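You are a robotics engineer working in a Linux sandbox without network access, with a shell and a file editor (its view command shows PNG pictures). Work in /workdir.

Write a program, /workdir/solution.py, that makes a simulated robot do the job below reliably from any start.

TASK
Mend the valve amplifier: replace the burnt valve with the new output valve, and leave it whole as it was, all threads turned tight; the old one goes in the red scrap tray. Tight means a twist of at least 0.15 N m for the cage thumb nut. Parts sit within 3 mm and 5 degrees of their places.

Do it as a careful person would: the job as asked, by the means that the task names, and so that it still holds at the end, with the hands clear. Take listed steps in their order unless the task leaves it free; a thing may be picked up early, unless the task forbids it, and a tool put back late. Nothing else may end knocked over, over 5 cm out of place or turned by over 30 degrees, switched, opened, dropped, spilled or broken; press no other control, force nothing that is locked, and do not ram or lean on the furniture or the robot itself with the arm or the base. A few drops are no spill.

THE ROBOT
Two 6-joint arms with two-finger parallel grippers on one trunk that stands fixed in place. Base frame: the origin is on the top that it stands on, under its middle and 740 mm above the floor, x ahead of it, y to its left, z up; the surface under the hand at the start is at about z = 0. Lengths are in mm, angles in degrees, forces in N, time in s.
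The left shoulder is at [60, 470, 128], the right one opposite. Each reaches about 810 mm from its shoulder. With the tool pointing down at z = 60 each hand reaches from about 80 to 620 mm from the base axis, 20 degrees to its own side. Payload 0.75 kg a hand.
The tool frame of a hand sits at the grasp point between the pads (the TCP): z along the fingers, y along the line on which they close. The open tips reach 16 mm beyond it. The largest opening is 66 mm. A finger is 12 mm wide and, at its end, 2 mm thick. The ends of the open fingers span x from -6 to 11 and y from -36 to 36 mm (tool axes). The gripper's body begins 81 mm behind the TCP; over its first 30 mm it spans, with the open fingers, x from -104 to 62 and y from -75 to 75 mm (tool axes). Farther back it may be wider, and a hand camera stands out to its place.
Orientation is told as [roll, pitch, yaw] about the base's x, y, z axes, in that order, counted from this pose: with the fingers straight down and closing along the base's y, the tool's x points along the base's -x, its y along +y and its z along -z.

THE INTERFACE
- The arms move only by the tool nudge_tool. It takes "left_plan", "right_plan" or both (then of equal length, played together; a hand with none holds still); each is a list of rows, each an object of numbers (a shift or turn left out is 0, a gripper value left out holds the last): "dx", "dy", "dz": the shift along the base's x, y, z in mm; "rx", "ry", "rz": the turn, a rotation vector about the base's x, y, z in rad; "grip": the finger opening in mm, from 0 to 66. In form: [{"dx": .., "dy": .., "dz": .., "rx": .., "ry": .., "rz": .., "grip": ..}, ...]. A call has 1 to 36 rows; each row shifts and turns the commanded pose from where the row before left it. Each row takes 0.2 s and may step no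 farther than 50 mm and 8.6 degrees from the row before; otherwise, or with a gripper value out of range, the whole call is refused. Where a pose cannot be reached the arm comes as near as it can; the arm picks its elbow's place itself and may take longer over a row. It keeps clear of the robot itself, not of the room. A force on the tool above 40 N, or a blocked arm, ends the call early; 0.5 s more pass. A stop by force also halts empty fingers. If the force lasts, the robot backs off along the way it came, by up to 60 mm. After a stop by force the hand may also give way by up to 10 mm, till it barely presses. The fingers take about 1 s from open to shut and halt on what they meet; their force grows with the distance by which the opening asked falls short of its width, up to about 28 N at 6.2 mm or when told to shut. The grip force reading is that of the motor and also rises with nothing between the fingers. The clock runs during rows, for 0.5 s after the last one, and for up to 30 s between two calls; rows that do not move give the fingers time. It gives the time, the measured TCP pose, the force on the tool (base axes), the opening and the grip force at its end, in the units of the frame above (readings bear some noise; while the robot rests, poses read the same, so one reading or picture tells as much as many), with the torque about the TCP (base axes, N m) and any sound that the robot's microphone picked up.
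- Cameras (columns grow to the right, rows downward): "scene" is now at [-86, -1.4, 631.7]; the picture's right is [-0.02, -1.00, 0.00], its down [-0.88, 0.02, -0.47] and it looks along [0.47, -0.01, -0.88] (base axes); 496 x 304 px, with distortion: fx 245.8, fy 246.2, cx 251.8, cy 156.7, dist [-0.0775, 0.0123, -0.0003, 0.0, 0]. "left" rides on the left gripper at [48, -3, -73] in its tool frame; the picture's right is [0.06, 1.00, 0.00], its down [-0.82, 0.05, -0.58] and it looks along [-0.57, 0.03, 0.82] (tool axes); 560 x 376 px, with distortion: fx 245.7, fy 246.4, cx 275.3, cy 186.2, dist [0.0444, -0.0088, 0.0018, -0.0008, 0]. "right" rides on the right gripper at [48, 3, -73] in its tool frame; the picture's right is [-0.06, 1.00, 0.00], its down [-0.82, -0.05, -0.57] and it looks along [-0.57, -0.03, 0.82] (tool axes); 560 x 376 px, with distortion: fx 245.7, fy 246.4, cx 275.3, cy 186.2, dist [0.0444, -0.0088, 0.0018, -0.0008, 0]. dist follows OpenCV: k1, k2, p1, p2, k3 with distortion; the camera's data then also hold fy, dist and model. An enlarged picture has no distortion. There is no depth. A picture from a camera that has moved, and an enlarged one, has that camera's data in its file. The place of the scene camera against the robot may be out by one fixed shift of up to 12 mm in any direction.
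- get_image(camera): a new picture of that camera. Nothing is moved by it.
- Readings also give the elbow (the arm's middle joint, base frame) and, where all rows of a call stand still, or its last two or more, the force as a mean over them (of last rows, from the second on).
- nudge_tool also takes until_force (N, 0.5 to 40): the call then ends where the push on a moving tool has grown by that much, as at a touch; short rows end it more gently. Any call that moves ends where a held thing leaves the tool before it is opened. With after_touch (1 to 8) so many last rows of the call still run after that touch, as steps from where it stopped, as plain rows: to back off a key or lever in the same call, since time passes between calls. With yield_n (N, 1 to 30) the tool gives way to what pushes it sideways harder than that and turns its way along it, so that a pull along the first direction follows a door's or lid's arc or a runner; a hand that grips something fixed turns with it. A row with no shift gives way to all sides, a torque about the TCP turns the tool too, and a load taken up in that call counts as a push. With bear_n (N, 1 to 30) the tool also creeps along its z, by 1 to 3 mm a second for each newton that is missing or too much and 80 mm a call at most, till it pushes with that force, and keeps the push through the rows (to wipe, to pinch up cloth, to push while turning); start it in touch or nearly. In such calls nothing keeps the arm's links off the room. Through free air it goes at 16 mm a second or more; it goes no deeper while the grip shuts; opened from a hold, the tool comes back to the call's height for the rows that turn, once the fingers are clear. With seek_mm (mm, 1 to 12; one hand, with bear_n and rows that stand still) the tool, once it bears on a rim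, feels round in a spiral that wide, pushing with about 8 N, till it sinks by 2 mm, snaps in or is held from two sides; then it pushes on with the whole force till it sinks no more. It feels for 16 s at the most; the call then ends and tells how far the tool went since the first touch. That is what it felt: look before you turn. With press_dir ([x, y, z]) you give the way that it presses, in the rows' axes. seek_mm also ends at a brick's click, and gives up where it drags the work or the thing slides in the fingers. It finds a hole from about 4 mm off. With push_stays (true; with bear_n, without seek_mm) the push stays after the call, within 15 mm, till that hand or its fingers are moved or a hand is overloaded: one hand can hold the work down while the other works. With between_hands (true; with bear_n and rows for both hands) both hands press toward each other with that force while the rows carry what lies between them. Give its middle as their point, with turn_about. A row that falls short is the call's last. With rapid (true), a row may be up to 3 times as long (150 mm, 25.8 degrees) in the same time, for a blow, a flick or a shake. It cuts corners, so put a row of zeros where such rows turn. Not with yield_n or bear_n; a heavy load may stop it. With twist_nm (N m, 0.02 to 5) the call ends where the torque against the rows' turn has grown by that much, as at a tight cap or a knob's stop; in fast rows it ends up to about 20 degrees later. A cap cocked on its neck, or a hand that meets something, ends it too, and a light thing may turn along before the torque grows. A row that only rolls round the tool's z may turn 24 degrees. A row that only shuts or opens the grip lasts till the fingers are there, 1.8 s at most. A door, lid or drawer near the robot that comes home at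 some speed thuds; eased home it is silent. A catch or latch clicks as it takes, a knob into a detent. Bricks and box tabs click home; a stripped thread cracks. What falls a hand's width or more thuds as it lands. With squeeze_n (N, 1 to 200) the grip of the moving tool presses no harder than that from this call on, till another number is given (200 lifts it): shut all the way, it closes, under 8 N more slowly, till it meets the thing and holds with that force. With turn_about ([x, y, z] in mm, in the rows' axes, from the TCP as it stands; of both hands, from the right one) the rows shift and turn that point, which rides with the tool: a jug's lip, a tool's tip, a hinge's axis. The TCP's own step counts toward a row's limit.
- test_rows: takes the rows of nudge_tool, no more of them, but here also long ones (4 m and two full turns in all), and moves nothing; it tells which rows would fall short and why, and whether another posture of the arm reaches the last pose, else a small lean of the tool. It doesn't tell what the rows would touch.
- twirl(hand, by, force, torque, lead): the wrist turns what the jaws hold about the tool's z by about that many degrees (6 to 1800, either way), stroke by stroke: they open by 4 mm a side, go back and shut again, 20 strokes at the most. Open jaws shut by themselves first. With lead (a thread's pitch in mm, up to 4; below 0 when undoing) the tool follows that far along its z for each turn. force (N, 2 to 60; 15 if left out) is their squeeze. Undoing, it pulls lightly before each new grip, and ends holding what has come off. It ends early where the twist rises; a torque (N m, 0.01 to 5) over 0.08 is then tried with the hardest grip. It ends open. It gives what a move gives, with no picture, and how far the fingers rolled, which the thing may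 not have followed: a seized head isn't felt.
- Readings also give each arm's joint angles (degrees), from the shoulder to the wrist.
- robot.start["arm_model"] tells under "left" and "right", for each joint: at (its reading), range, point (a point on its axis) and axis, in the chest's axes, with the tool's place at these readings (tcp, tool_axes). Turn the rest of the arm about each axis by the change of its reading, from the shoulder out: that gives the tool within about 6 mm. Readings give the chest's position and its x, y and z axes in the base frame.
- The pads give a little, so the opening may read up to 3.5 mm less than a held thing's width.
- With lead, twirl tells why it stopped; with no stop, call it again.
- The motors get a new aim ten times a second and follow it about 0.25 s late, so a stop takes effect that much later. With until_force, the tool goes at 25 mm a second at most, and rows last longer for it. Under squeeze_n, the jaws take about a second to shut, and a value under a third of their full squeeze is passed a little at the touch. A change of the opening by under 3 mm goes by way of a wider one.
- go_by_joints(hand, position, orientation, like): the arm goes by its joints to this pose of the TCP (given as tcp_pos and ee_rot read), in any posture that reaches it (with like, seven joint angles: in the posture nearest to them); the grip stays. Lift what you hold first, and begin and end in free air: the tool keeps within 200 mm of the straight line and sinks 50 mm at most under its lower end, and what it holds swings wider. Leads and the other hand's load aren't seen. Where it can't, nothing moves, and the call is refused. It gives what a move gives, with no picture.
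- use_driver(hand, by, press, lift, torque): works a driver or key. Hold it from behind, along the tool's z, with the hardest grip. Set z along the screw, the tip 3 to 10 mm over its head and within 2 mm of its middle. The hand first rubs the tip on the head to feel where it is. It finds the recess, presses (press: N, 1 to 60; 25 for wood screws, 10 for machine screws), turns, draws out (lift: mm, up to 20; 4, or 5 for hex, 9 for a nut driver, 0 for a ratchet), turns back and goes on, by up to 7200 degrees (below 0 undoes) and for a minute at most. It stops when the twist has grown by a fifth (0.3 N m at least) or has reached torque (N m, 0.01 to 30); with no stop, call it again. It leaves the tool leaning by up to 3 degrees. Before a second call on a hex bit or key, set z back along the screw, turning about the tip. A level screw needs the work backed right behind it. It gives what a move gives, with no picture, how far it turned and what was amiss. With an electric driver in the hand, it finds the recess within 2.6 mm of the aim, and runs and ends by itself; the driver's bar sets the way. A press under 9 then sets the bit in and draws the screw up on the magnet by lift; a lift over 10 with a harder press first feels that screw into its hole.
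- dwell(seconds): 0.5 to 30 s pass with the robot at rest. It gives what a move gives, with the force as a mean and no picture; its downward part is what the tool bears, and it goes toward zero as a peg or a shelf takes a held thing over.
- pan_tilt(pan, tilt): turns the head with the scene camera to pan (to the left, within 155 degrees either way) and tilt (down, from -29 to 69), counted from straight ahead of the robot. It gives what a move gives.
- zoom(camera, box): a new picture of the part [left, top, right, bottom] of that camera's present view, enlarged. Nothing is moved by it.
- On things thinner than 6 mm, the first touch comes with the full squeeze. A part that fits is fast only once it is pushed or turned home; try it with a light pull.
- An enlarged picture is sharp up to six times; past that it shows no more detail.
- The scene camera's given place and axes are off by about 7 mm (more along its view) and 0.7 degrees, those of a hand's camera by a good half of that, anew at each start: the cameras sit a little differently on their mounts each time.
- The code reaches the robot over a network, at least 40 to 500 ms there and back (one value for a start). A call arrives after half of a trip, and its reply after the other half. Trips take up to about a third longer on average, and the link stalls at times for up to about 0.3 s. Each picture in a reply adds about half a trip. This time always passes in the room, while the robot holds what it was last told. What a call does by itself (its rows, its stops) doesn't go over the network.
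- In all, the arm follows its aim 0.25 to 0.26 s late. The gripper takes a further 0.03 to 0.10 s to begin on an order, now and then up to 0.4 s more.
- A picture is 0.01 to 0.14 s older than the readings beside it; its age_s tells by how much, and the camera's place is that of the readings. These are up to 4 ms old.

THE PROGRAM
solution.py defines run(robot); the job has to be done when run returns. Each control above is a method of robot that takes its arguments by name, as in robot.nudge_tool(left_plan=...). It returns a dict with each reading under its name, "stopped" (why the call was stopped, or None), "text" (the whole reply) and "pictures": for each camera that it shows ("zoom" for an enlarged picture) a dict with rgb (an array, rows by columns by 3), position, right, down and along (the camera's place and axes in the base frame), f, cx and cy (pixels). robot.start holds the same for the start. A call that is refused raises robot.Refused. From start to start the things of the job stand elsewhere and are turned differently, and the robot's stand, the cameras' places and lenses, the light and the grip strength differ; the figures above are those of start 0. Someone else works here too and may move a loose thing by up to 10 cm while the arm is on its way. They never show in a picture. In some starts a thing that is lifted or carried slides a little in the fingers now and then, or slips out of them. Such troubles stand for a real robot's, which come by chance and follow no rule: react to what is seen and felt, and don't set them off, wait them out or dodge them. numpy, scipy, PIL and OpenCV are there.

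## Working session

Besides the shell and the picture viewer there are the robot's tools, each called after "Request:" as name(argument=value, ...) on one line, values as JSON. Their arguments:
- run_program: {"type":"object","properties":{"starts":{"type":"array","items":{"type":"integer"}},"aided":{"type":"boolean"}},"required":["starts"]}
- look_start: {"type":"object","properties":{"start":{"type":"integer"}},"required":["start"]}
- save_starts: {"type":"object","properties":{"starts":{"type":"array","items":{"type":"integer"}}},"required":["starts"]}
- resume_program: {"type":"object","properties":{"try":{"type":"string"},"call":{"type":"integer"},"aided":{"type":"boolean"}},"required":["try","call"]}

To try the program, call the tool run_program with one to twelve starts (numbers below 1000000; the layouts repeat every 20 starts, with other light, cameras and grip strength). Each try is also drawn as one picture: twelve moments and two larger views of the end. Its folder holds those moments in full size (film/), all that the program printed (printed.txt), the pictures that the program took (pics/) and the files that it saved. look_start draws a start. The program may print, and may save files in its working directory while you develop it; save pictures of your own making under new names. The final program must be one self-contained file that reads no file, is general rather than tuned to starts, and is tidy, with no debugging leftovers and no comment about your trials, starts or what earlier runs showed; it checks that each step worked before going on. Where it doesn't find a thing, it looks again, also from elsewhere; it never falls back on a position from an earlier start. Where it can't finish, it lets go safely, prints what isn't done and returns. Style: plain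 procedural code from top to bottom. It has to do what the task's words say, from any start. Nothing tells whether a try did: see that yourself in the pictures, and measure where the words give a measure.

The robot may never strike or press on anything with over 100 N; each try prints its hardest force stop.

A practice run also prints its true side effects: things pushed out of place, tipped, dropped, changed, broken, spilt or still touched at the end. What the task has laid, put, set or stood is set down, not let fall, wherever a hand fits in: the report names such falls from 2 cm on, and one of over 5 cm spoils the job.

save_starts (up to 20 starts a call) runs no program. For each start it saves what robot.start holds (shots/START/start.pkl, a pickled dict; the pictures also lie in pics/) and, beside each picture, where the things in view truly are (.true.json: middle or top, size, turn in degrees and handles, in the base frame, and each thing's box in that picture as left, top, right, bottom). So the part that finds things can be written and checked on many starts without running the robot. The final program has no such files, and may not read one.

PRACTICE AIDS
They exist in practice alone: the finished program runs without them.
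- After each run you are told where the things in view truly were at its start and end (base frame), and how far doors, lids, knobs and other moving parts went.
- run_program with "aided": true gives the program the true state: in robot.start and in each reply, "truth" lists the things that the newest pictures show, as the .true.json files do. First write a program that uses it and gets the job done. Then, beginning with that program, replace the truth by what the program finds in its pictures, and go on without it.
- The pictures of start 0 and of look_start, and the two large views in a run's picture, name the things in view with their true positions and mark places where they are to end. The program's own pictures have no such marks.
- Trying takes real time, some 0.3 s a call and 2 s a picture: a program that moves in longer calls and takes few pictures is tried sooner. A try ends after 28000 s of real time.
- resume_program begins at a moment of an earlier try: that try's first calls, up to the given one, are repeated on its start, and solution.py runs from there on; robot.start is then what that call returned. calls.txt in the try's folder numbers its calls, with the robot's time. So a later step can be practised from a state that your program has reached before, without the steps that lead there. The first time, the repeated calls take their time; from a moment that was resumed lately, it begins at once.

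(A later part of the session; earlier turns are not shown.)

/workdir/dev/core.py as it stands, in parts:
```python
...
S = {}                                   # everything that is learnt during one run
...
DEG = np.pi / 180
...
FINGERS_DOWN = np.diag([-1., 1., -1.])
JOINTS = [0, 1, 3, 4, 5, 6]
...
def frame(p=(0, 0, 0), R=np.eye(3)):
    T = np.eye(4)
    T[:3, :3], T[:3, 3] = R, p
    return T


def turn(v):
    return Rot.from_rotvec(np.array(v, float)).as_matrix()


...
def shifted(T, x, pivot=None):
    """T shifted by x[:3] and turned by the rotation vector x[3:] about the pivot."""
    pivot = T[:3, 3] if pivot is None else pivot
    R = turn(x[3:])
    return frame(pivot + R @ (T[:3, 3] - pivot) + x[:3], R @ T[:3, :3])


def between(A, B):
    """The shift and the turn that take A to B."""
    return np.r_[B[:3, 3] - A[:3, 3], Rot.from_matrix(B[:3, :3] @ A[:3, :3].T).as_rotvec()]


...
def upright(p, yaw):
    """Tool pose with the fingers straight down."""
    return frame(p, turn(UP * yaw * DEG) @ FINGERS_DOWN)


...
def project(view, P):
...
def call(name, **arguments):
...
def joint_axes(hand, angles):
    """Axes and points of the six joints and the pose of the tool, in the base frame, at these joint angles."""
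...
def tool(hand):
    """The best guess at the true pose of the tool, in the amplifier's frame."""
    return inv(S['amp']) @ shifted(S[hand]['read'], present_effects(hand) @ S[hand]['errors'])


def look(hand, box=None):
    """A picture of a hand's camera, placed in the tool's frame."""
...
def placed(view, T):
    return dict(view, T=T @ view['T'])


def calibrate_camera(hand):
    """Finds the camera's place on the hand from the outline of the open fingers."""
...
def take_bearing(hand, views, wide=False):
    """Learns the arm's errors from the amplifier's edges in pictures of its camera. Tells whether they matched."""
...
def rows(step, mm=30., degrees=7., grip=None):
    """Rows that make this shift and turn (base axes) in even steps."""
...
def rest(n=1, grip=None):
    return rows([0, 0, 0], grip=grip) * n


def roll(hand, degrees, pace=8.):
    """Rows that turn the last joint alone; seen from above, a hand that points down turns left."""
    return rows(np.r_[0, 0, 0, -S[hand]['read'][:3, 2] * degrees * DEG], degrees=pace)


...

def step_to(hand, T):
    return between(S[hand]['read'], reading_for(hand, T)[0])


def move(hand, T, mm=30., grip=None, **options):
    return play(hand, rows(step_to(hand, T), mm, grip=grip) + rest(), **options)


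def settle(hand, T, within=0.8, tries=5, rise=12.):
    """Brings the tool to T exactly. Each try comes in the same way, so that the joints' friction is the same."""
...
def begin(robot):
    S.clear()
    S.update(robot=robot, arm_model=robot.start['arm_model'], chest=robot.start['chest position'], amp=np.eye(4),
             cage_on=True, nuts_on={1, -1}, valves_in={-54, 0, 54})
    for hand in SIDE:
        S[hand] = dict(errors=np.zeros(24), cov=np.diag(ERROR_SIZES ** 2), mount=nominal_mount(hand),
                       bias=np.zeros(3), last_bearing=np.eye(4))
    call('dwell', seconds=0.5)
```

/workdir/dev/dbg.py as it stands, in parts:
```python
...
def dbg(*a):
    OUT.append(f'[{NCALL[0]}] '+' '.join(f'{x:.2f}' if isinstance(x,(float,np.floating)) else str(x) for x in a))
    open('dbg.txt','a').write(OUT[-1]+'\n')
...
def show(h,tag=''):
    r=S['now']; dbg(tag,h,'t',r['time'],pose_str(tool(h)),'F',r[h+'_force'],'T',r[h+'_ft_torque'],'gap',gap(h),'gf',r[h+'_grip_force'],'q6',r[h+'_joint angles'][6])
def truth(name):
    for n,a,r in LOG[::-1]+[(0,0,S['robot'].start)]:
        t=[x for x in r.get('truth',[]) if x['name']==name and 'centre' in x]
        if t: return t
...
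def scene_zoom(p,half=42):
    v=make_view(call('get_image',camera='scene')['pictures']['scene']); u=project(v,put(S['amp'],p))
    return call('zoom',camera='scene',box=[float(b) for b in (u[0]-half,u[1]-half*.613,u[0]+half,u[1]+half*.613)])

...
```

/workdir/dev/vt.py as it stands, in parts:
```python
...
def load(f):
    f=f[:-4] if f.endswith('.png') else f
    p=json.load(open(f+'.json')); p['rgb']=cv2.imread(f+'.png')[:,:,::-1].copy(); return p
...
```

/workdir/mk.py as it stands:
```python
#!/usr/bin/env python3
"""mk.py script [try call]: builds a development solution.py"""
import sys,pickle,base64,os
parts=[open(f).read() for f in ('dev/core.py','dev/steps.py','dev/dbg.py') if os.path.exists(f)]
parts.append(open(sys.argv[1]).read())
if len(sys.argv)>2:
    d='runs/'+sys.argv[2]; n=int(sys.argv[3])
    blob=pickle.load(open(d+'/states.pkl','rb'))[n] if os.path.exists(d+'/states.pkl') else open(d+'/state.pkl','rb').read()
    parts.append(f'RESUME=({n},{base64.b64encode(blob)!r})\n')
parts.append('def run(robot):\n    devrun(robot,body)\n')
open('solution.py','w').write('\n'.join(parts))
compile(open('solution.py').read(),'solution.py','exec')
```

Request:
run_program(starts=[0], aided=true)

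```text
start 0: the program ran to its end; ended at 245 s after 124 calls; force stops 0; side effects: none; picture: runs/010_start0/film.png
truly, at the start (base frame, mm): valve cage middle [252.0, 50.0, 104.0], turned -90.0 degrees; output valve middle [252.0, 104.0, 100.0], turned -90.0 degrees; output valve middle [135.0, -181.0, 43.0], turned 143.0 degrees; rectifier valve middle [252.0, -4.0, 100.0], turned -90.0 degrees; cage thumb nut middle [252.0, 172.0, 68.0], turned -90.0 degrees; cage thumb nut middle [252.0, -72.0, 68.0], turned -90.0 degrees; burnt valve middle [252.0, 50.0, 100.0], turned -90.0 degrees; red scrap tray top [345.0, -225.0, 4.0], turned -90.0 degrees; amplifier chassis middle [293.0, 50.0, 62.0], turned -90.0 degrees; scrap tray middle [345.0, -225.0, 17.0], turned -90.0 degrees; valve holder middle [235.0, -270.0, 10.0], turned 0.0 degrees; leaflet middle [595.0, 81.0, 133.0], turned -95.0 degrees
truly, at the end (base frame, mm): valve cage middle [252.0, 50.0, 104.0], turned -90.0 degrees; output valve middle [252.0, 104.0, 100.0], turned -90.0 degrees; output valve middle [135.0, -181.0, 43.0], turned 143.0 degrees; rectifier valve middle [252.0, -4.0, 100.0], turned -90.0 degrees; cage thumb nut middle [252.0, 172.0, 71.0], turned -9.0 degrees; cage thumb nut middle [252.0, -72.0, 68.0], turned -90.0 degrees; burnt valve middle [252.0, 50.0, 100.0], turned -90.0 degrees; red scrap tray top [345.0, -225.0, 4.0], turned -90.0 degrees; amplifier chassis middle [293.0, 50.0, 62.0], turned -90.0 degrees; valve holder middle [235.0, -270.0, 10.0], turned 0.0 degrees; scrap tray middle [345.0, -225.0, 17.0], turned -90.0 degrees; leaflet middle [595.0, 81.0, 133.0], turned -95.0 degrees
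```

```bash
cd /workdir; head -40 runs/010_start0/dbg.txt | cut -c1-200; grep -E "\] [0-9]+ \[" runs/010_start0/dbg.txt | cut -c1-120; tail -22 runs/010_start0/dbg.txt | cut -c1-200; ls runs/010_start0/pics | tail -8
```

```text
[5] mount left 0.96 [-2.27  0.68  1.7 ] [0.01 0.08 0.15]
[7] bearing left score 0.81 n 502 x [-0.03  5.75 -2.93] [ 2.26 -2.68 -3.63]
[7]  left t 10.70 [ 20.38 128.94 259.24] tilt [-2.27  2.99] yaw -85.8 F [-3.5, 6.3, -3.6] T [-0.03, 0.06, 0.09] gap 65.60 gf 0.00 q6 -36.00
[9] bearing left score 0.76 n 337 x [0.   0.4  0.48] [-0.02  0.01  0.03]
[9]  left t 14.50 [  1.18 119.52 180.29] tilt [-0.1   0.06] yaw -90.6 F [5.4, -4.6, 2.1] T [0.05, 0.08, -0.07] gap 36.10 gf 0.10 q6 -35.90
[11] bearing left score 0.64 n 214 x [0.33 0.19 0.35] [-0.03  0.09  0.01]
[11]  left t 16.80 [ -1.65 123.05 117.07] tilt [-0.77 -0.43] yaw -94.9 F [1.3, -0.8, 3.3] T [0.09, -0.01, 0.09] gap 36.10 gf 0.10 q6 -40.20
[13] [ 0.42  0.3   0.65 -0.   -0.    0.  ]
[14] bearing left score 0.67 n 203 x [-0.12  0.2   0.06] [-0.04  0.04 -0.05]
[14]  left t 22.50 [ -0.37 121.67 111.34] tilt [ 0.17 -0.05] yaw -95.1 F [1.1, -1.4, 2.9] T [0.11, 0.0, 0.06] gap 36.10 gf 0.10 q6 -40.40
[16] bearing left score 0.63 n 144 x [-0.16 -0.09  0.07] [-0.05  0.   -0.03]
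[16]  left t 25.50 [ -0.27 121.82  83.1 ] tilt [ 0.21 -0.04] yaw -95.0 F [-0.2, -1.0, 3.2] T [0.05, 0.12, -0.05] gap 36.10 gf 0.10 q6 -40.40
[17]  left t 28.80 [  6.28 126.66  81.27] tilt [ 0.52 -0.11] yaw -128.4 F [2.4, 0.9, 2.8] T [-0.23, -0.02, 0.15] gap 30.50 gf 0.10 q6 -74.80
[18] shut left t 30.20 [  3.87 126.81  80.87] tilt [0.84 0.11] yaw -129.1 F [-0.1, 4.4, 4.7] T [-0.2, -0.11, 0.11] gap 21.40 gf 28.20 q6 -75.20
[19] turned left t 32.90 [ -2.19 127.75  80.91] tilt [1.79 0.34] yaw -70.0 F [-5.0, 8.5, 8.2] T [-0.15, 0.05, -0.12] gap 21.10 gf 28.30 q6 -15.00
[20] pull left t 34.90 [ -2.32 127.73  81.01] tilt [2.14 0.57] yaw -69.9 F [-0.2, 3.7, -16.1] T [-0.13, -0.14, -0.06] gap 21.10 gf 28.00 q6 -14.90
[20] 0 [([252.0, 172.0, 68.0], -31.0), ([252.0, -72.0, 68.0], -90.0)]
[21] back left t 38.60 [  0.55 127.92  79.31] tilt [1.25 1.61] yaw -129.1 F [-1.2, 5.7, -0.3] T [-0.03, 0.04, 0.15] gap 31.20 gf 0.10 q6 -75.90
[22] bearing left score 0.68 n 91 x [-0.39  0.33  0.29] [-0.13  0.08 -0.01]
[23] shut left t 40.60 [  3.42 125.41  79.2 ] tilt [0.88 1.16] yaw -129.1 F [1.3, 2.8, 0.0] T [-0.1, 0.06, 0.03] gap 22.10 gf 27.60 q6 -76.00
[24] turned left t 43.40 [ -1.57 126.23  79.27] tilt [1.73 1.57] yaw -69.5 F [-2.7, 4.3, 2.5] T [-0.23, 0.22, 0.04] gap 22.10 gf 27.70 q6 -15.70
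[25] pull left t 45.30 [ -1.6  126.09  79.36] tilt [1.97 1.75] yaw -69.7 F [-0.1, 0.9, -21.7] T [-0.26, -0.17, 0.04] gap 22.10 gf 27.50 q6 -15.70
[25] 1 [([252.0, 172.0, 68.0], 28.0), ([252.0, -72.0, 68.0], -90.0)]
[26] back left t 49.00 [  1.02 127.47  78.62] tilt [1.55 2.84] yaw -128.8 F [-1.7, 6.9, -0.8] T [-0.21, 0.02, 0.15] gap 30.80 gf 0.10 q6 -76.60
[27] bearing left score 0.76 n 86 x [0.13 0.01 0.12] [-0.07  0.01  0.05]
[28] shut left t 51.00 [  3.95 125.54  78.92] tilt [1.3  2.29] yaw -129.1 F [-0.2, 1.6, -0.5] T [-0.1, -0.02, 0.11] gap 21.70 gf 27.30 q6 -76.80
[29] turned left t 53.70 [ -1.37 126.69  78.9 ] tilt [2.04 2.87] yaw -70.0 F [-0.1, 3.2, 3.1] T [0.05, 0.2, -0.1] gap 21.60 gf 28.00 q6 -17.00
[30] pull left t 55.60 [ -1.5  126.55  79.  ] tilt [2.14 2.9 ] yaw -70.0 F [-0.3, 1.4, -21.1] T [-0.21, -0.25, -0.1] gap 21.60 gf 28.00 q6 -17.00
[30] 2 [([252.0, 172.0, 68.0], 88.0), ([252.0, -72.0, 68.0], -90.0)]
[31] back left t 59.40 [  2.32 127.5   78.87] tilt [1.46 3.87] yaw -128.7 F [-0.4, 3.4, 0.6] T [-0.14, 0.13, 0.24] gap 30.60 gf 0.00 q6 -77.50
[32] bearing left score 0.75 n 91 x [0.06 0.08 0.13] [-0.05 -0.01  0.03]
[33] shut left t 61.30 [  3.76 125.62  78.79] tilt [1.18 3.49] yaw -128.9 F [0.1, 3.4, 0.0] T [-0.1, -0.01, 0.1] gap 22.30 gf 28.30 q6 -77.60
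[34] turned left t 64.00 [ -1.14 126.74  78.96] tilt [1.97 4.1 ] yaw -69.8 F [-2.4, 4.0, 3.7] T [-0.2, 0.27, -0.07] gap 22.20 gf 27.80 q6 -18.00
[35] pull left t 66.00 [ -1.22 126.77  79.12] tilt [2.32 3.99] yaw -69.9 F [0.9, 1.3, -20.1] T [-0.16, -0.22, -0.09] gap 22.20 gf 27.90 q6 -17.80
[35] 3 [([252.0, 172.0, 68.0], 147.0), ([252.0, -72.0, 68.0], -90.0)]
[36] back left t 69.70 [  1.71 127.69  78.6 ] tilt [2.04 5.39] yaw -128.8 F [-1.0, 6.0, 0.9] T [-0.07, 0.12, 0.19] gap 30.80 gf 0.00 q6 -78.40
[37] bearing left score 0.80 n 87 x [0.11 0.01 0.08] [-0.04 -0.02  0.04]
[38] shut left t 71.70 [  3.78 125.48  78.09] tilt [1.5  4.84] yaw -129.3 F [0.6, 3.1, 0.7] T [-0.03, -0.08, 0.11] gap 22.00 gf 27.90 q6 -78.80
[39] turned left t 74.30 [ -1.13 126.7   78.28] tilt [2.27 5.46] yaw -69.5 F [-0.8, 2.0, 3.4] T [-0.03, 0.22, -0.07] gap 22.00 gf 28.30 q6 -18.60
[40] pull left t 76.20 [ -1.34 126.66  78.36] tilt [2.42 5.31] yaw -69.5 F [-0.4, 1.4, -23.5] T [-0.22, -0.2, -0.03] gap 22.00 gf 27.80 q6 -18.40
[20] 0 [([252.0, 172.0, 68.0], -31.0), ([252.0, -72.0, 68.0], -90.0)]
[25] 1 [([252.0, 172.0, 68.0], 28.0), ([252.0, -72.0, 68.0], -90.0)]
[30] 2 [([252.0, 172.0, 68.0], 88.0), ([252.0, -72.0, 68.0], -90.0)]
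[35] 3 [([252.0, 172.0, 68.0], 147.0), ([252.0, -72.0, 68.0], -90.0)]
[40] 4 [([252.0, 172.0, 68.0], -153.0), ([252.0, -72.0, 68.0], -90.0)]
[45] 5 [([252.0, 172.0, 68.0], -93.0), ([252.0, -72.0, 68.0], -90.0)]
[50] 6 [([252.0, 172.0, 69.0], -33.0), ([252.0, -72.0, 68.0], -90.0)]
[55] 7 [([252.0, 172.0, 69.0], 27.0), ([252.0, -72.0, 68.0], -90.0)]
[60] 8 [([252.0, 172.0, 69.0], 88.0), ([252.0, -72.0, 68.0], -90.0)]
[65] 9 [([252.0, 172.0, 69.0], 149.0), ([252.0, -72.0, 68.0], -90.0)]
[70] 10 [([252.0, 172.0, 69.0], -153.0), ([252.0, -72.0, 68.0], -90.0)]
[75] 11 [([252.0, 172.0, 69.0], -95.0), ([252.0, -72.0, 68.0], -90.0)]
[80] 12 [([252.0, 172.0, 70.0], -37.0), ([252.0, -72.0, 68.0], -90.0)]
[85] 13 [([252.0, 172.0, 70.0], 24.0), ([252.0, -72.0, 68.0], -90.0)]
[90] 14 [([252.0, 172.0, 70.0], 83.0), ([252.0, -72.0, 68.0], -90.0)]
[95] 15 [([252.0, 172.0, 70.0], 143.0), ([252.0, -72.0, 68.0], -90.0)]
[100] 16 [([252.0, 172.0, 70.0], -152.0), ([252.0, -72.0, 68.0], -90.0)]
[105] 17 [([252.0, 172.0, 71.0], -93.0), ([252.0, -72.0, 68.0], -90.0)]
[110] 18 [([252.0, 172.0, 71.0], -35.0), ([252.0, -72.0, 68.0], -90.0)]
[115] 19 [([252.0, 172.0, 71.0], 28.0), ([252.0, -72.0, 68.0], -90.0)]
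[120] 20 [([252.0, 172.0, 71.0], -9.0), ([252.0, -72.0, 68.0], -90.0)]
[105] pull left t 210.60 [  2.13 123.61  83.47] tilt [ 6.28 21.48] yaw -68.2 F [-2.7, 6.6, -15.0] T [-1.21, -0.39, -0.27] gap 23.50 gf 27.60 q6 -26.10
[105] 17 [([252.0, 172.0, 71.0], -93.0), ([252.0, -72.0, 68.0], -90.0)]
[106] back left t 214.30 [  4.34 124.71  83.67] tilt [ 6.82 21.98] yaw -129.6 F [-2.7, 7.6, 6.6] T [-0.46, -0.61, 0.47] gap 31.50 gf 0.00 q6 -84.40
[107] bearing left score 0.55 n 94 x [-0.03  0.04  0.04] [ 0.01 -0.   -0.01]
[108] shut left t 216.20 [  5.33 123.49  83.26] tilt [ 6.47 21.68] yaw -130.0 F [0.1, 4.2, 3.3] T [0.0, -0.04, 0.12] gap 23.10 gf 27.70 q6 -84.90
[109] turned left t 218.90 [  2.39 123.71  83.94] tilt [ 5.96 22.16] yaw -67.9 F [0.0, 4.9, 6.1] T [-0.53, 0.09, -0.28] gap 23.00 gf 28.20 q6 -26.40
[110] pull left t 220.80 [  2.4  123.72  84.03] tilt [ 6.02 22.21] yaw -67.8 F [-2.7, 6.6, -14.3] T [-1.18, -0.38, -0.28] gap 23.00 gf 27.80 q6 -26.30
[110] 18 [([252.0, 172.0, 71.0], -35.0), ([252.0, -72.0, 68.0], -90.0)]
[111] back left t 224.50 [  4.2  125.04  84.81] tilt [ 6.7  22.57] yaw -129.5 F [-3.7, 8.3, 8.8] T [-0.57, -0.79, 0.67] gap 30.90 gf 0.10 q6 -84.60
[112] bearing left score 0.54 n 94 x [-0.02  0.11  0.01] [ 0.01 -0.01 -0.  ]
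[113] shut left t 226.50 [  5.76 123.39  83.72] tilt [ 6.34 22.2 ] yaw -130.3 F [0.5, 2.1, 4.7] T [0.04, -0.06, 0.15] gap 23.40 gf 28.30 q6 -85.50
[114] turned left t 229.20 [  2.66 123.83  84.48] tilt [ 5.82 22.61] yaw -67.6 F [-1.5, 5.1, 7.3] T [-0.32, -0.02, -0.24] gap 23.50 gf 28.40 q6 -26.40
[115] pull left t 231.10 [  2.57 123.84  84.58] tilt [ 5.84 22.75] yaw -67.4 F [-3.6, 7.9, -12.4] T [-1.07, -0.37, -0.19] gap 23.50 gf 28.20 q6 -26.30
[115] 19 [([252.0, 172.0, 71.0], 28.0), ([252.0, -72.0, 68.0], -90.0)]
[116] back left t 234.80 [  6.96 129.98  86.26] tilt [ 7.2  23.28] yaw -127.8 F [-6.4, 14.4, 11.8] T [-1.24, -2.05, 1.64] gap 27.60 gf 0.00 q6 -83.50
[117] bearing left score 0.51 n 89 x [ 0.01  0.1  -0.06] [-0.03 -0.01 -0.  ]
[118] shut left t 236.80 [  9.99 128.05  84.63] tilt [ 6.77 22.45] yaw -129.3 F [-0.8, 10.0, 6.9] T [-0.39, -0.74, 0.2] gap 18.90 gf 27.90 q6 -85.20
[119]    >> nudge_tool stopped in row 5 (left hand): the held thing left the tool; the commanded pose is now the measured one | STOPPED stopped in row 5 (left hand): the held thing left the tool; the 
[119] turned left t 238.60 [ 12.55 134.04  86.63] tilt [ 6.88 22.8 ] yaw -104.9 F [1.2, -1.1, 0.1] T [0.04, -0.08, 0.05] gap 0.00 gf 21.70 q6 -63.00
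[120] pull left t 240.60 [ 10.7  136.26  91.82] tilt [ 7.78 23.75] yaw -105.2 F [-0.2, 0.9, -4.6] T [-0.05, -0.07, -0.01] gap 0.00 gf 21.50 q6 -63.20
[120] 20 [([252.0, 172.0, 71.0], -9.0), ([252.0, -72.0, 68.0], -90.0)]
[121] up left t 242.90 [ 11.02 136.07 112.25] tilt [ 7.88 23.75] yaw -105.6 F [0.1, 1.7, -4.4] T [-0.09, -0.1, -0.07] gap 0.00 gf 22.20 q6 -62.90
146_left.json
146_left.png
152_left.json
152_left.png
153_scene.json
153_scene.png
154_zoom.json
154_zoom.png
```

```bash
cd /workdir; cat > dev/fr1.py <<'E'
import pickle,sys
exec(open('dev/core.py').read())
np.set_printoptions(precision=2,suppress=True,linewidth=220)
st=pickle.load(open('shots/0/start.pkl','rb'))
S.update(arm_model=st['arm_model'],chest=st['chest position'])
L=pickle.load(open('runs/010_start0/log.pkl','rb'))
def rd(r,h): return frame(r[h+'_tcp_pos'],Rot.from_euler('xyz',r[h+'_ee_rot'],degrees=True).as_matrix()@FINGERS_DOWN)
h='left'
C=upright(st[h+'_tcp_pos'],0)
for i,(n,a,r) in enumerate(L[:45]):
    if n!='nudge_tool' or h+'_plan' not in a: continue
    for row in a[h+'_plan']:
        C=shifted(C,np.array([row.get(k,0) for k in('dx','dy','dz','rx','ry','rz')]))
    q=np.array(r[h+'_joint angles'])[JOINTS]
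    ax,pt,T=joint_axes(h,q); tcp=np.array(r[h+'_tcp_pos'])
    J=np.vstack([np.cross(ax,tcp-pt).T,ax.T])
    d=between(rd(r,h),C); e=np.linalg.solve(J,d)/DEG
    tau=J.T@np.r_[np.array(r[h+'_force'])/1000,r[h+'_ft_torque']]
    print(i+1,q,'d',d[:3],'e',e,'tau',tau)
for k in range(20):
    st=pickle.load(open(f'shots/{k}/start.pkl','rb')); print(k,st['left_tcp_pos'],st['left_ee_rot'],st['right_tcp_pos'],st['right_ee_rot'])
E
python3 dev/fr1.py
```

```text
4 [ 44.2 -14.7  99.    1.3  96.7 -15.9] d [ 0.5  0.6 -4. ] e [-0.05 -0.92  1.62 -0.15 -1.99  0.2 ] tau [ 0.11  0.12 -1.82  0.11 -1.18  0.09]
6 [ 53.3   0.9  83.6   0.3  95.9 -36. ] d [ 1.1  -3.88 -0.25] e [ 0.18 -0.31  0.42  0.09 -1.64 -0.23] tau [-0.43  0.4   2.3  -0.14  1.43  0.09]
8 [ 58.6   0.8  98.7  -3.4  80.8 -35.9] d [-0.24 -1.65 -1.08] e [ 0.2  -0.71  1.07 -0.08 -1.86  0.36] tau [-0.64 -0.33 -2.21 -0.44 -1.26 -0.08]
10 [ 58.5   2.6 109.   -3.4  67.9 -40.2] d [ 1.09 -2.78 -6.69] e [ 0.13  0.61  0.61 -0.12 -1.83  0.25] tau [-0.32 -1.11 -1.28 -0.18 -0.2   0.09]
12 [ 58.5   3.7 108.4  -3.5  68.1 -40.4] d [ 1.34 -2.11 -7.02] e [ 0.02  0.67  0.58 -0.09 -1.68  0.19] tau [-0.17 -1.25 -1.32 -0.13 -0.18  0.03]
13 [ 58.5   3.9 108.5  -3.5  68.1 -40.4] d [ 1.78 -1.77 -6.37] e [-0.06  0.56  0.59 -0.11 -1.68  0.18] tau [-0.11 -0.97 -1.26 -0.11 -0.25  0.05]
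15 [ 58.5   6.1 111.5  -3.5  62.8 -40.4] d [ 2.08 -1.97 -7.17] e [-0.05  0.84  0.42 -0.2  -1.7   0.54] tau [ 0.3  -1.07 -0.99  0.13 -0.05 -0.06]
17 [ 57.3   6.3 111.6  -3.8  62.8 -74.8] d [-4.42 -6.77 -5.47] e [ 0.94  0.59  0.36  0.44 -1.66 -0.4 ] tau [-1.03 -1.22 -1.12 -0.31 -0.28  0.16]
18 [ 57.6   6.3 111.6  -3.8  63.1 -75.2] d [-2.12 -6.97 -5.07] e [ 0.64  0.58  0.28  0.44 -1.95 -0.01] tau [-0.96 -1.71 -0.17 -0.37  0.57  0.12]
19 [ 58.6   6.2 111.9  -4.2  64.  -15. ] d [ 3.88 -7.87 -5.17] e [ 0.35  0.87 -0.08 -0.52 -2.55  1.04] tau [-0.07 -2.49  1.14 -0.01  1.91 -0.11]
20 [ 58.6   6.4 111.6  -4.2  64.5 -14.9] d [ 3.98 -7.87  6.73] e [ 0.33 -0.44 -0.91 -0.44 -0.84  0.76] tau [-0.6   5.6   5.06 -0.18  0.34 -0.04]
21 [ 57.4   6.7 111.5  -2.6  64.  -75.9] d [ 1.18 -8.27 -3.37] e [ 0.36  0.77 -0.37  0.37 -1.74 -0.26] tau [-0.92  0.37  1.93 -0.23  1.09  0.15]
23 [ 57.3   6.9 111.3  -2.8  63.5 -76. ] d [-1.12 -5.97 -3.37] e [ 0.45  0.6  -0.12  0.42 -1.21 -0.19] tau [-0.97  0.03  0.51 -0.35  0.29  0.03]
24 [ 58.    6.9 111.2  -2.9  64.5 -15.7] d [ 3.48 -6.67 -3.47] e [ 0.19  0.59 -0.1  -0.24 -2.11  0.34] tau [-0.08 -0.7   1.01  0.29  0.95  0.03]
25 [ 58.    7.1 110.9  -3.   64.9 -15.7] d [ 3.48 -6.57  8.43] e [ 0.19 -0.68 -0.97 -0.2  -0.29  0.33] tau [-0.19  7.34  5.49  0.13 -0.37  0.06]
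26 [ 56.9   7.2 110.9  -1.7  64.9 -76.6] d [ 1.18 -8.27 -2.67] e [ 0.36  0.66 -0.39  0.39 -1.67 -0.54] tau [-1.01  0.46  2.33 -0.22  1.18  0.15]
28 [ 56.8   7.5 110.6  -1.9  64.5 -76.8] d [-1.62 -6.17 -3.07] e [ 0.42  0.49 -0.05  0.67 -1.27 -0.31] tau [-0.37  0.16  0.53 -0.04  0.19  0.11]
29 [ 57.5   7.5 110.6  -2.   65.5 -17. ] d [ 3.38 -7.17 -3.07] e [ 0.34  0.44 -0.02 -0.37 -2.33  0.94] tau [-0.49 -0.8   0.3  -0.23  0.74 -0.11]
30 [ 57.5   7.6 110.4  -2.   65.7 -17. ] d [ 3.48 -7.07  8.83] e [ 0.3  -0.69 -1.06 -0.31 -0.26  0.8 ] tau [-0.08  7.15  5.46 -0.1  -0.32 -0.08]
31 [ 56.2   7.7 110.3  -0.6  65.6 -77.5] d [-0.02 -8.37 -2.87] e [ 0.58  0.66 -0.35  0.35 -1.56 -0.47] tau [-0.79 -0.1   0.84 -0.    0.57  0.23]
33 [ 56.2   7.8 110.1  -0.8  65.3 -77.6] d [-1.52 -6.57 -2.97] e [ 0.55  0.58 -0.19  0.48 -1.15 -0.35] tau [-0.81  0.05  0.85 -0.27  0.47  0.1 ]
34 [ 56.9   7.8 110.   -0.9  66.4 -18. ] d [ 3.08 -7.47 -3.17] e [ 0.42  0.52 -0.13 -0.34 -2.18  0.88] tau [-0.01 -1.08  0.64  0.23  0.96 -0.09]
35 [ 57.    8.  109.9  -1.2  66.6 -17.8] d [ 3.18 -7.47  8.63] e [ 0.24 -0.65 -1.09 -0.03 -0.28  0.64] tau [-0.42  6.82  4.97 -0.32 -0.45 -0.08]
36 [ 55.7   8.3 109.5   0.3  67.  -78.4] d [ 0.48 -8.87 -2.67] e [ 0.56  0.55 -0.28  0.38 -1.85 -0.44] tau [-1.08 -0.02  1.66 -0.26  1.12  0.18]
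38 [ 55.7   8.5 109.4   0.2  66.4 -78.8] d [-1.62 -6.57 -2.37] e [ 0.57  0.5  -0.22  0.48 -1.06 -0.07] tau [-0.9  -0.2   0.51 -0.4   0.38  0.11]
39 [ 56.3   8.5 109.4   0.1  67.4 -18.6] d [ 3.08 -7.57 -2.57] e [ 0.45  0.47 -0.21 -0.35 -2.06  0.59] tau [-0.09 -0.99 -0.03  0.06  0.58 -0.09]
40 [ 56.4   8.5 109.2  -0.1  67.5 -18.4] d [ 3.18 -7.57  9.33] e [ 0.32 -0.6  -1.31 -0.13  0.07  0.37] tau [-0.13  8.01  5.98 -0.13 -0.45 -0.03]
41 [ 55.2   9.  108.7   1.   68.2 -79.1] d [-0.12 -9.17 -2.57] e [ 0.63  0.44 -0.18  0.47 -1.96 -0.56] tau [-1.33  0.31  2.57 -0.27  1.4   0.24]
43 [ 55.2   9.1 108.6   0.9  67.5 -79.4] d [-2.22 -7.17 -2.07] e [ 0.68  0.35 -0.11  0.55 -1.25 -0.23] tau [-1.07  0.13  0.79 -0.47  0.31  0.12]
44 [ 56.    9.1 108.6   0.6  68.7 -19.4] d [ 3.38 -8.17 -2.57] e [ 0.37  0.45 -0.24 -0.15 -2.21  0.78] tau [-0.3  -0.94  0.64 -0.14  0.92 -0.13]
45 [ 56.    9.2 108.5   0.5  68.9 -19.3] d [ 3.38 -8.17  9.43] e [ 0.36 -0.66 -1.29 -0.14 -0.14  0.68] tau [-0.12  7.62  6.09 -0.28 -0.15 -0.07]
0 [271.4, 100.3, 299.6] [1.0, 0.7, -0.2] [306.7, -176.5, 300.8] [-0.8, 0.7, 0.2]
1 [287.7, 206.2, 300.7] [0.9, 0.8, -0.2] [272.5, -94.9, 299.3] [-1.1, 0.7, 0.4]
2 [300.3, 342.2, 301.7] [0.4, 0.9, 0.0] [300.3, -469.5, 324.2] [0.0, 0.9, 0.4]
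3 [264.5, 118.4, 299.8] [1.1, 0.6, -0.3] [275.9, -83.0, 299.5] [-1.1, 0.7, 0.4]
4 [304.9, 287.3, 342.2] [0.6, 0.8, -0.1] [300.4, -469.8, 324.5] [-0.1, 0.9, -0.1]
5 [257.4, 133.9, 300.7] [0.8, 0.6, -0.2] [256.1, -133.0, 324.8] [-0.9, 0.6, 0.2]
6 [273.4, 94.8, 299.3] [1.1, 0.6, -0.3] [263.2, -119.3, 299.8] [-1.0, 0.7, 0.4]
7 [300.4, 471.0, 324.0] [0.0, 0.9, 0.0] [276.2, -222.0, 328.5] [-0.6, 0.6, 0.3]
8 [277.5, 81.5, 298.8] [1.2, 0.6, -0.3] [255.0, -134.6, 300.1] [-1.0, 0.7, 0.4]
9 [267.5, 233.4, 339.6] [0.9, 0.7, -0.1] [278.1, -77.1, 299.3] [-1.1, 0.6, 0.3]
10 [309.5, 172.2, 300.4] [0.9, 0.6, -0.2] [277.0, -78.0, 299.1] [-1.1, 0.7, 0.5]
11 [306.6, 176.8, 300.1] [0.9, 0.7, -0.3] [274.6, -87.6, 299.2] [-1.1, 0.7, 0.4]
12 [270.7, 103.0, 299.6] [1.1, 0.6, -0.2] [255.5, -134.5, 300.5] [-1.0, 0.5, 0.3]
13 [289.8, 204.0, 301.0] [0.8, 0.8, -0.1] [283.3, -51.7, 298.7] [-1.0, 0.6, 0.5]
14 [269.7, 105.2, 300.0] [1.0, 0.6, -0.3] [266.9, -109.6, 299.7] [-1.0, 0.7, 0.4]
15 [277.4, 314.0, 337.9] [0.6, 0.8, -0.1] [300.4, -470.1, 324.4] [0.0, 0.9, -0.4]
16 [305.4, 286.5, 300.8] [0.7, 0.9, -0.1] [300.4, -469.5, 324.0] [-0.1, 1.0, 0.4]
17 [265.9, 114.7, 300.1] [1.0, 0.6, -0.3] [306.1, -177.8, 328.9] [-0.9, 0.8, 0.2]
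18 [298.1, 191.1, 300.6] [0.9, 0.7, -0.3] [300.1, -469.3, 324.3] [-0.1, 0.9, 0.3]
19 [274.0, 93.1, 299.9] [1.0, 0.6, -0.5] [260.7, -125.9, 300.2] [-1.0, 0.6, 0.3]
```

```bash
cd /workdir; python3 - <<'E'
s=open('dev/core.py').read()
old=s[s.index('def roll(hand'):s.index('def step_to(')]
new='''def roll(hand, degrees, pace=22.):
    """Rows that turn the last joint alone; seen from above, a hand that points down turns left."""
    return rows(np.r_[0, 0, 0, -S[hand]['aim'][:, 2] * degrees * DEG], degrees=pace)


def play(hand, plan, **options):
    for k in range(0, len(plan), 36):
        reply = call('nudge_tool', **{hand + '_plan': plan[k:k + 36]}, **options)
        for row in plan[k:k + 36]:
            S[hand]['aim'] = turn([row['rx'], row['ry'], row['rz']]) @ S[hand]['aim']
        if reply['stopped']:
            S[hand]['aim'] = S[hand]['read'][:3, :3]
            break
    return reply


'''
s=s.replace(old,new)
s=s.replace("bias=np.zeros(3), last_bearing","bias=np.zeros(3), aim=FINGERS_DOWN, last_bearing")
open('dev/core.py','w').write(s)
E
cat > dev/e7.py <<'E'
def nuts(): return [(t['centre'],t['yaw'],t['tilt']) for t in truth('cage thumb nut')]
def body():
    c=np.array(truth('burnt valve')[0]['centre'])*[1,1,0]; S['amp']=frame(c+[4,-5,0])
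    call('pan_tilt',pan=0,tilt=62)
    move('right',upright([0,-330,280],0))
    h='left'; s=1
    move(h,upright([0,230*s,260],-60*s)); calibrate_camera(h)
    move(h,upright([20,130*s,260],-90*s)); take_bearing(h,[look(h)],True); show(h)
    move(h,upright([0,122*s,180],-90*s),grip=30); take_bearing(h,[look(h)]); show(h)
    G=upright([0,123*s,112],-90*s)
    move(h,G); take_bearing(h,[look(h)]); show(h)
    dbg(settle(h,G)); take_bearing(h,[look(h)]); show(h)
    play(h,rows([0,0,-29],6)+rest(2)); take_bearing(h,[look(h)]); show(h)
    play(h,roll(h,-22)+rest(1)); show(h)
    for i in range(22):
        stroke=rest(1,0)+roll(h,44)+rest(1)+rest(1,30)+roll(h,-44)+rest(1)
        play(h,stroke*3); show(h); dbg(i,nuts())
        if i%4==3: take_bearing(h,[look(h)]); play(h,rows([0,0,1.5]))
    look(h); scene_zoom([0,122,70])
E
./mk.py dev/e7.py
```

```text
(no output)
```

Request:
run_program(starts=[0], aided=true)

```text
start 0: the program ran to its end; ended at 208 s after 51 calls; force stops 0; side effects: none; picture: runs/011_start0/film.png
truly, at the start (base frame, mm): valve cage middle [252.0, 50.0, 104.0], turned -90.0 degrees; output valve middle [252.0, 104.0, 100.0], turned -90.0 degrees; output valve middle [135.0, -181.0, 43.0], turned 143.0 degrees; rectifier valve middle [252.0, -4.0, 100.0], turned -90.0 degrees; cage thumb nut middle [252.0, 172.0, 68.0], turned -90.0 degrees; cage thumb nut middle [252.0, -72.0, 68.0], turned -90.0 degrees; burnt valve middle [252.0, 50.0, 100.0], turned -90.0 degrees; red scrap tray top [345.0, -225.0, 4.0], turned -90.0 degrees; amplifier chassis middle [293.0, 50.0, 62.0], turned -90.0 degrees; scrap tray middle [345.0, -225.0, 17.0], turned -90.0 degrees; valve holder middle [235.0, -270.0, 10.0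], turned 0.0 degrees; leaflet middle [595.0, 81.0, 133.0], turned -95.0 degrees
truly, at the end (base frame, mm): valve cage middle [252.0, 50.0, 104.0], turned -90.0 degrees; output valve middle [252.0, 104.0, 100.0], turned -90.0 degrees; output valve middle [135.0, -181.0, 43.0], turned 143.0 degrees; rectifier valve middle [252.0, -4.0, 100.0], turned -90.0 degrees; cage thumb nut middle [252.0, 172.0, 74.0], turned -110.0 degrees; cage thumb nut middle [252.0, -72.0, 68.0], turned -90.0 degrees; burnt valve middle [252.0, 50.0, 100.0], turned -90.0 degrees; red scrap tray top [345.0, -225.0, 4.0], turned -90.0 degrees; amplifier chassis middle [293.0, 50.0, 62.0], turned -90.0 degrees; valve holder middle [235.0, -270.0, 10.0], turned 0.0 degrees; scrap tray middle [345.0, -225.0, 17.0], turned -90.0 degrees; leaflet middle [595.0, 81.0, 133.0], turned -95.0 degrees
```

```bash
cd /workdir; tail -n +6 runs/011_start0/dbg.txt | cut -c1-170
```

```text
[11] bearing left score 0.66 n 208 x [0.11 0.38 0.49] [-0.02  0.09 -0.01]
[11]  left t 17.30 [ -2.76 122.73 116.21] tilt [-0.64 -0.42] yaw -90.4 F [1.4, -0.6, 3.4] T [0.05, 0.07, -0.02] gap 30.10 gf 0.10 q6 -35.50
[12] [ 0.54  0.41 -0.51  0.   -0.    0.  ]
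[13] bearing left score 0.65 n 200 x [-0.03  0.12  0.01] [-0.03  0.01 -0.02]
[13]  left t 20.40 [ -0.57 122.68 112.44] tilt [-0.12  0.01] yaw -90.2 F [-0.6, -1.1, 3.7] T [0.11, 0.02, 0.01] gap 30.10 gf 0.20 q6 -35.70
[15] bearing left score 0.61 n 142 x [-0.03  0.04  0.08] [-0.05  0.01 -0.05]
[15]  left t 23.40 [ -0.17 122.36  83.22] tilt [-0.08  0.02] yaw -90.1 F [0.6, -0.9, 3.1] T [0.04, 0.08, -0.01] gap 30.10 gf 0.00 q6 -35.70
[16]  left t 25.40 [  0.2  123.57  81.61] tilt [ 0.26 -0.2 ] yaw -111.5 F [-0.3, -0.3, 1.7] T [0.0, -0.06, 0.06] gap 30.10 gf 0.10 q6 -57.00
[17]  left t 33.00 [ -0.14 123.5   81.22] tilt [0.25 0.01] yaw -111.6 F [0.7, -3.3, 1.7] T [0.06, 0.03, 0.12] gap 30.50 gf 0.30 q6 -57.10
[17] 0 [([252.0, 172.0, 68.0], 38.0, 0), ([252.0, -72.0, 68.0], -90.0, 0)]
[18]  left t 41.10 [ -0.07 123.58  80.81] tilt [ 0.21 -0.08] yaw -111.6 F [1.7, -3.1, 2.3] T [0.06, 0.06, 0.04] gap 30.60 gf 0.00 q6 -57.10
[18] 1 [([252.0, 172.0, 68.0], 168.0, 0), ([252.0, -72.0, 68.0], -90.0, 0)]
[19]  left t 49.20 [  0.13 124.12  80.49] tilt [0.26 0.02] yaw -111.2 F [0.2, -1.0, 1.7] T [0.05, 0.07, 0.12] gap 30.60 gf 0.10 q6 -56.90
[19] 2 [([252.0, 172.0, 69.0], -63.0, 0), ([252.0, -72.0, 68.0], -90.0, 0)]
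[20]  left t 56.90 [ -0.2  124.9   80.38] tilt [0.53 0.12] yaw -111.2 F [-0.4, 0.2, 0.8] T [0.07, 0.08, 0.09] gap 30.60 gf 0.00 q6 -56.70
[20] 3 [([252.0, 172.0, 69.0], 68.0, 0), ([252.0, -72.0, 68.0], -90.0, 0)]
[21] bearing left score 0.55 n 114 x [-0.47 -0.18 -0.03] [-0.03  0.03 -0.02]
[23]  left t 66.30 [  0.1  125.39  80.8 ] tilt [0.68 0.16] yaw -111.2 F [-1.1, 0.7, -0.9] T [-0.1, -0.03, 0.15] gap 30.50 gf 0.10 q6 -56.80
[23] 4 [([252.0, 172.0, 69.0], -164.0, 0), ([252.0, -72.0, 68.0], -90.0, 0)]
[24]  left t 74.10 [ -0.55 124.99  81.14] tilt [0.62 0.27] yaw -111.6 F [-2.5, 1.4, 0.2] T [0.03, -0.06, 0.08] gap 30.40 gf 0.10 q6 -57.30
[24] 5 [([252.0, 172.0, 70.0], -36.0, 0), ([252.0, -72.0, 68.0], -90.0, 0)]
[25]  left t 81.80 [  0.1  124.78  81.31] tilt [0.55 0.12] yaw -111.0 F [1.2, -1.2, 0.7] T [0.03, 0.09, 0.14] gap 30.40 gf 0.10 q6 -56.70
[25] 6 [([252.0, 172.0, 70.0], 93.0, 0), ([252.0, -72.0, 68.0], -90.0, 0)]
[26]  left t 89.30 [ -0.11 125.39  81.31] tilt [0.71 0.25] yaw -111.3 F [-1.0, 0.6, -0.3] T [-0.1, -0.01, 0.08] gap 30.30 gf 0.00 q6 -56.90
[26] 7 [([252.0, 172.0, 70.0], -143.0, 0), ([252.0, -72.0, 68.0], -90.0, 0)]
[27] bearing left score 0.53 n 113 x [-0.09  0.03  0.07] [-0.05  0.03 -0.04]
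[29]  left t 98.80 [  0.53 125.45  81.67] tilt [0.72 0.14] yaw -111.2 F [-1.1, 1.1, -0.6] T [-0.11, -0.04, 0.05] gap 30.40 gf 0.10 q6 -56.90
[29] 8 [([252.0, 172.0, 71.0], -12.0, 0), ([252.0, -72.0, 68.0], -90.0, 0)]
[30]  left t 106.70 [ -0.3  125.03  81.78] tilt [0.76 0.23] yaw -111.3 F [0.0, -0.7, 0.8] T [0.11, 0.01, 0.03] gap 30.40 gf 0.10 q6 -57.00
[30] 9 [([252.0, 172.0, 71.0], 119.0, 0), ([252.0, -72.0, 68.0], -90.0, 0)]
[31]  left t 114.60 [  0.24 125.12  81.99] tilt [0.72 0.14] yaw -111.2 F [1.1, -0.8, 0.9] T [-0.05, 0.03, 0.07] gap 30.40 gf 0.20 q6 -56.90
[31] 10 [([252.0, 172.0, 71.0], -111.0, 0), ([252.0, -72.0, 68.0], -90.0, 0)]
[32]  left t 122.40 [  0.54 124.49  82.17] tilt [0.57 0.01] yaw -110.9 F [2.2, -3.4, 0.9] T [0.07, 0.07, 0.08] gap 30.20 gf 0.10 q6 -56.60
[32] 11 [([252.0, 172.0, 72.0], 16.0, 0), ([252.0, -72.0, 68.0], -90.0, 0)]
[33] bearing left score 0.49 n 116 x [-0.03  0.13  0.08] [-0.01  0.01  0.  ]
[35]  left t 132.40 [  0.56 125.44  83.11] tilt [0.72 0.14] yaw -111.2 F [0.1, -1.0, -0.2] T [0.01, 0.03, 0.1] gap 30.80 gf 0.00 q6 -56.90
[35] 12 [([252.0, 172.0, 72.0], 148.0, 0), ([252.0, -72.0, 68.0], -90.0, 0)]
[36]  left t 140.20 [  0.83 125.35  83.5 ] tilt [0.71 0.15] yaw -111.3 F [0.3, -2.3, 1.0] T [0.11, 0.01, 0.05] gap 30.80 gf 0.00 q6 -57.00
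[36] 13 [([252.0, 172.0, 73.0], -80.0, 0), ([252.0, -72.0, 68.0], -90.0, 0)]
[37]  left t 147.80 [ -0.02 124.7   83.76] tilt [0.56 0.31] yaw -111.5 F [-0.3, -1.3, 0.6] T [0.06, -0.02, 0.06] gap 30.50 gf 0.10 q6 -57.30
[37] 14 [([252.0, 172.0, 73.0], 46.0, 0), ([252.0, -72.0, 68.0], -90.0, 0)]
[38]  left t 155.80 [ -0.11 125.42  84.01] tilt [0.74 0.24] yaw -111.4 F [-0.3, -1.0, 0.4] T [0.08, 0.02, 0.02] gap 30.60 gf 0.00 q6 -57.10
[38] 15 [([252.0, 172.0, 73.0], 174.0, 0), ([252.0, -72.0, 68.0], -90.0, 0)]
[39] bearing left score 0.56 n 117 x [-0.13  0.03 -0.02] [-0.03  0.01 -0.03]
[41]  left t 165.30 [  0.68 125.98  84.33] tilt [1.   0.24] yaw -111.3 F [-0.4, 0.0, -0.3] T [0.02, 0.02, 0.12] gap 30.60 gf 0.10 q6 -57.00
[41] 16 [([252.0, 172.0, 74.0], -55.0, 0), ([252.0, -72.0, 68.0], -90.0, 0)]
[42]  left t 173.00 [  0.4  124.95  84.77] tilt [0.68 0.26] yaw -111.5 F [-1.5, 0.9, 0.4] T [0.03, -0.09, 0.04] gap 30.60 gf 0.00 q6 -57.20
[42] 17 [([252.0, 172.0, 74.0], 76.0, 0), ([252.0, -72.0, 68.0], -90.0, 0)]
[43]  left t 180.90 [  0.32 124.95  84.98] tilt [0.68 0.26] yaw -111.4 F [-0.4, -0.2, -1.0] T [-0.03, -0.08, 0.06] gap 30.60 gf 0.00 q6 -57.20
[43] 18 [([252.0, 172.0, 74.0], -151.0, 0), ([252.0, -72.0, 68.0], -90.0, 0)]
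[44]  left t 188.60 [  0.7  125.28  84.95] tilt [0.78 0.23] yaw -111.3 F [-0.4, 0.6, 0.5] T [-0.08, 0.01, 0.13] gap 30.60 gf 0.00 q6 -57.00
[44] 19 [([252.0, 172.0, 74.0], -15.0, 0), ([252.0, -72.0, 68.0], -90.0, 0)]
[45] bearing left score 0.53 n 117 x [-0.03  0.06  0.07] [-0.02  0.01 -0.  ]
[47]  left t 198.10 [  0.52 125.05  85.72] tilt [0.74 0.35] yaw -111.4 F [0.0, -2.5, -0.5] T [0.07, -0.01, 0.05] gap 30.60 gf 0.10 q6 -57.30
[47] 20 [([252.0, 172.0, 74.0], 119.0, 0), ([252.0, -72.0, 68.0], -90.0, 0)]
[48]  left t 205.60 [  0.91 125.5   85.92] tilt [0.91 0.27] yaw -111.5 F [0.8, -1.1, -0.3] T [0.04, -0.04, 0.07] gap 30.20 gf 0.10 q6 -57.30
[48] 21 [([252.0, 172.0, 74.0], -110.0, 0), ([252.0, -72.0, 68.0], -90.0, 0)]
```

```bash
cd /workdir; cat > dev/e8.py <<'E'
def nuts(): return [(t['centre'],t['yaw'],t['tilt']) for t in truth('cage thumb nut')]
def zoom_at(h,P,half):
    v=placed(dict(S[h]['lens'],T=S[h]['mount']),tool(h)); u=project(v,P)
    return look(h,(u[0]-half,u[1]-half*.67,u[0]+half,u[1]+half*.67))
def body():
    h='left'
    play(h,roll(h,21.5)+rest(1)); v=look(h); S[h]['lens']={k:v[k] for k in('f','c','dist')}; take_bearing(h,[v]); show(h)
    zoom_at(h,[0,122,80],70)
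    play(h,rows([0,0,25])+rest(1)); S['nuts_on']={-1}
    G=upright([0,122,113],-90)
    dbg(settle(h,G,0.6)); take_bearing(h,[look(h)]); show(h); zoom_at(h,[0,122,80],60)
    play(h,rows([0,0,-25],6)+rest(2)); show(h)
    play(h,rest(1,0)+rest(1)); show(h); dbg(nuts()); zoom_at(h,[0,122,80],70)
    play(h,rows([0,0,12],4)+rest(2)); show(h,'pull'); dbg(nuts())
    play(h,rows([0,0,18],4)+rest(2)); show(h,'pull'); dbg(nuts()); take_bearing(h,[look(h)]); zoom_at(h,[0,122,85],80)
    zoom_at(h,[0,122,62],46); scene_zoom([0,122,70])
    G=upright([0,122,105],-90)
    dbg(settle(h,G,0.6)); take_bearing(h,[look(h)]); show(h); dbg(nuts())
    for i in range(12):
        play(h,rows([0,0,-2],2)+rest(2)); show(h); dbg(nuts())
    play(h,roll(h,-22)+rest(1)); show(h); dbg(nuts())
    play(h,rest(1,30)+roll(h,44)+rest(1)); show(h); dbg(nuts())
    for i in range(3):
        stroke=rest(1,0)+roll(h,-44)+rest(1)+rest(1,30)+roll(h,44)+rest(1)
        play(h,stroke*3); show(h); dbg(i,nuts())
    look(h); scene_zoom([0,122,70])
E
./mk.py dev/e8.py 011_start0 48
```

```text
(no output)
```

Request:
resume_program(try="011_start0", call=48, aided=true)

```text
start 0: the program ran to its end; ended at 291 s after 45 calls; force stops 0; side effects: none; picture: runs/012_start0/film.png
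truly, at the start (base frame, mm): valve cage middle [252.0, 50.0, 104.0], turned -90.0 degrees; output valve middle [252.0, 104.0, 100.0], turned -90.0 degrees; output valve middle [135.0, -181.0, 43.0], turned 143.0 degrees; rectifier valve middle [252.0, -4.0, 100.0], turned -90.0 degrees; cage thumb nut middle [252.0, 172.0, 68.0], turned -90.0 degrees; cage thumb nut middle [252.0, -72.0, 68.0], turned -90.0 degrees; burnt valve middle [252.0, 50.0, 100.0], turned -90.0 degrees; red scrap tray top [345.0, -225.0, 4.0], turned -90.0 degrees; amplifier chassis middle [293.0, 50.0, 62.0], turned -90.0 degrees; scrap tray middle [345.0, -225.0, 17.0], turned -90.0 degrees; valve holder middle [235.0, -270.0, 10.0], turned 0.0 degrees; leaflet middle [595.0, 81.0, 133.0], turned -95.0 degrees
truly, at the end (base frame, mm): valve cage middle [252.0, 50.0, 104.0], turned -90.0 degrees; output valve middle [252.0, 104.0, 100.0], turned -90.0 degrees; output valve middle [135.0, -181.0, 43.0], turned 143.0 degrees; rectifier valve middle [252.0, -4.0, 100.0], turned -90.0 degrees; cage thumb nut middle [252.0, 172.0, 72.0], turned -151.0 degrees; cage thumb nut middle [252.0, -72.0, 68.0], turned -90.0 degrees; burnt valve middle [252.0, 50.0, 100.0], turned -90.0 degrees; red scrap tray top [345.0, -225.0, 4.0], turned -90.0 degrees; amplifier chassis middle [293.0, 50.0, 62.0], turned -90.0 degrees; valve holder middle [235.0, -270.0, 10.0], turned 0.0 degrees; scrap tray middle [345.0, -225.0, 17.0], turned -90.0 degrees; leaflet middle [595.0, 81.0, 133.0], turned -95.0 degrees
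```

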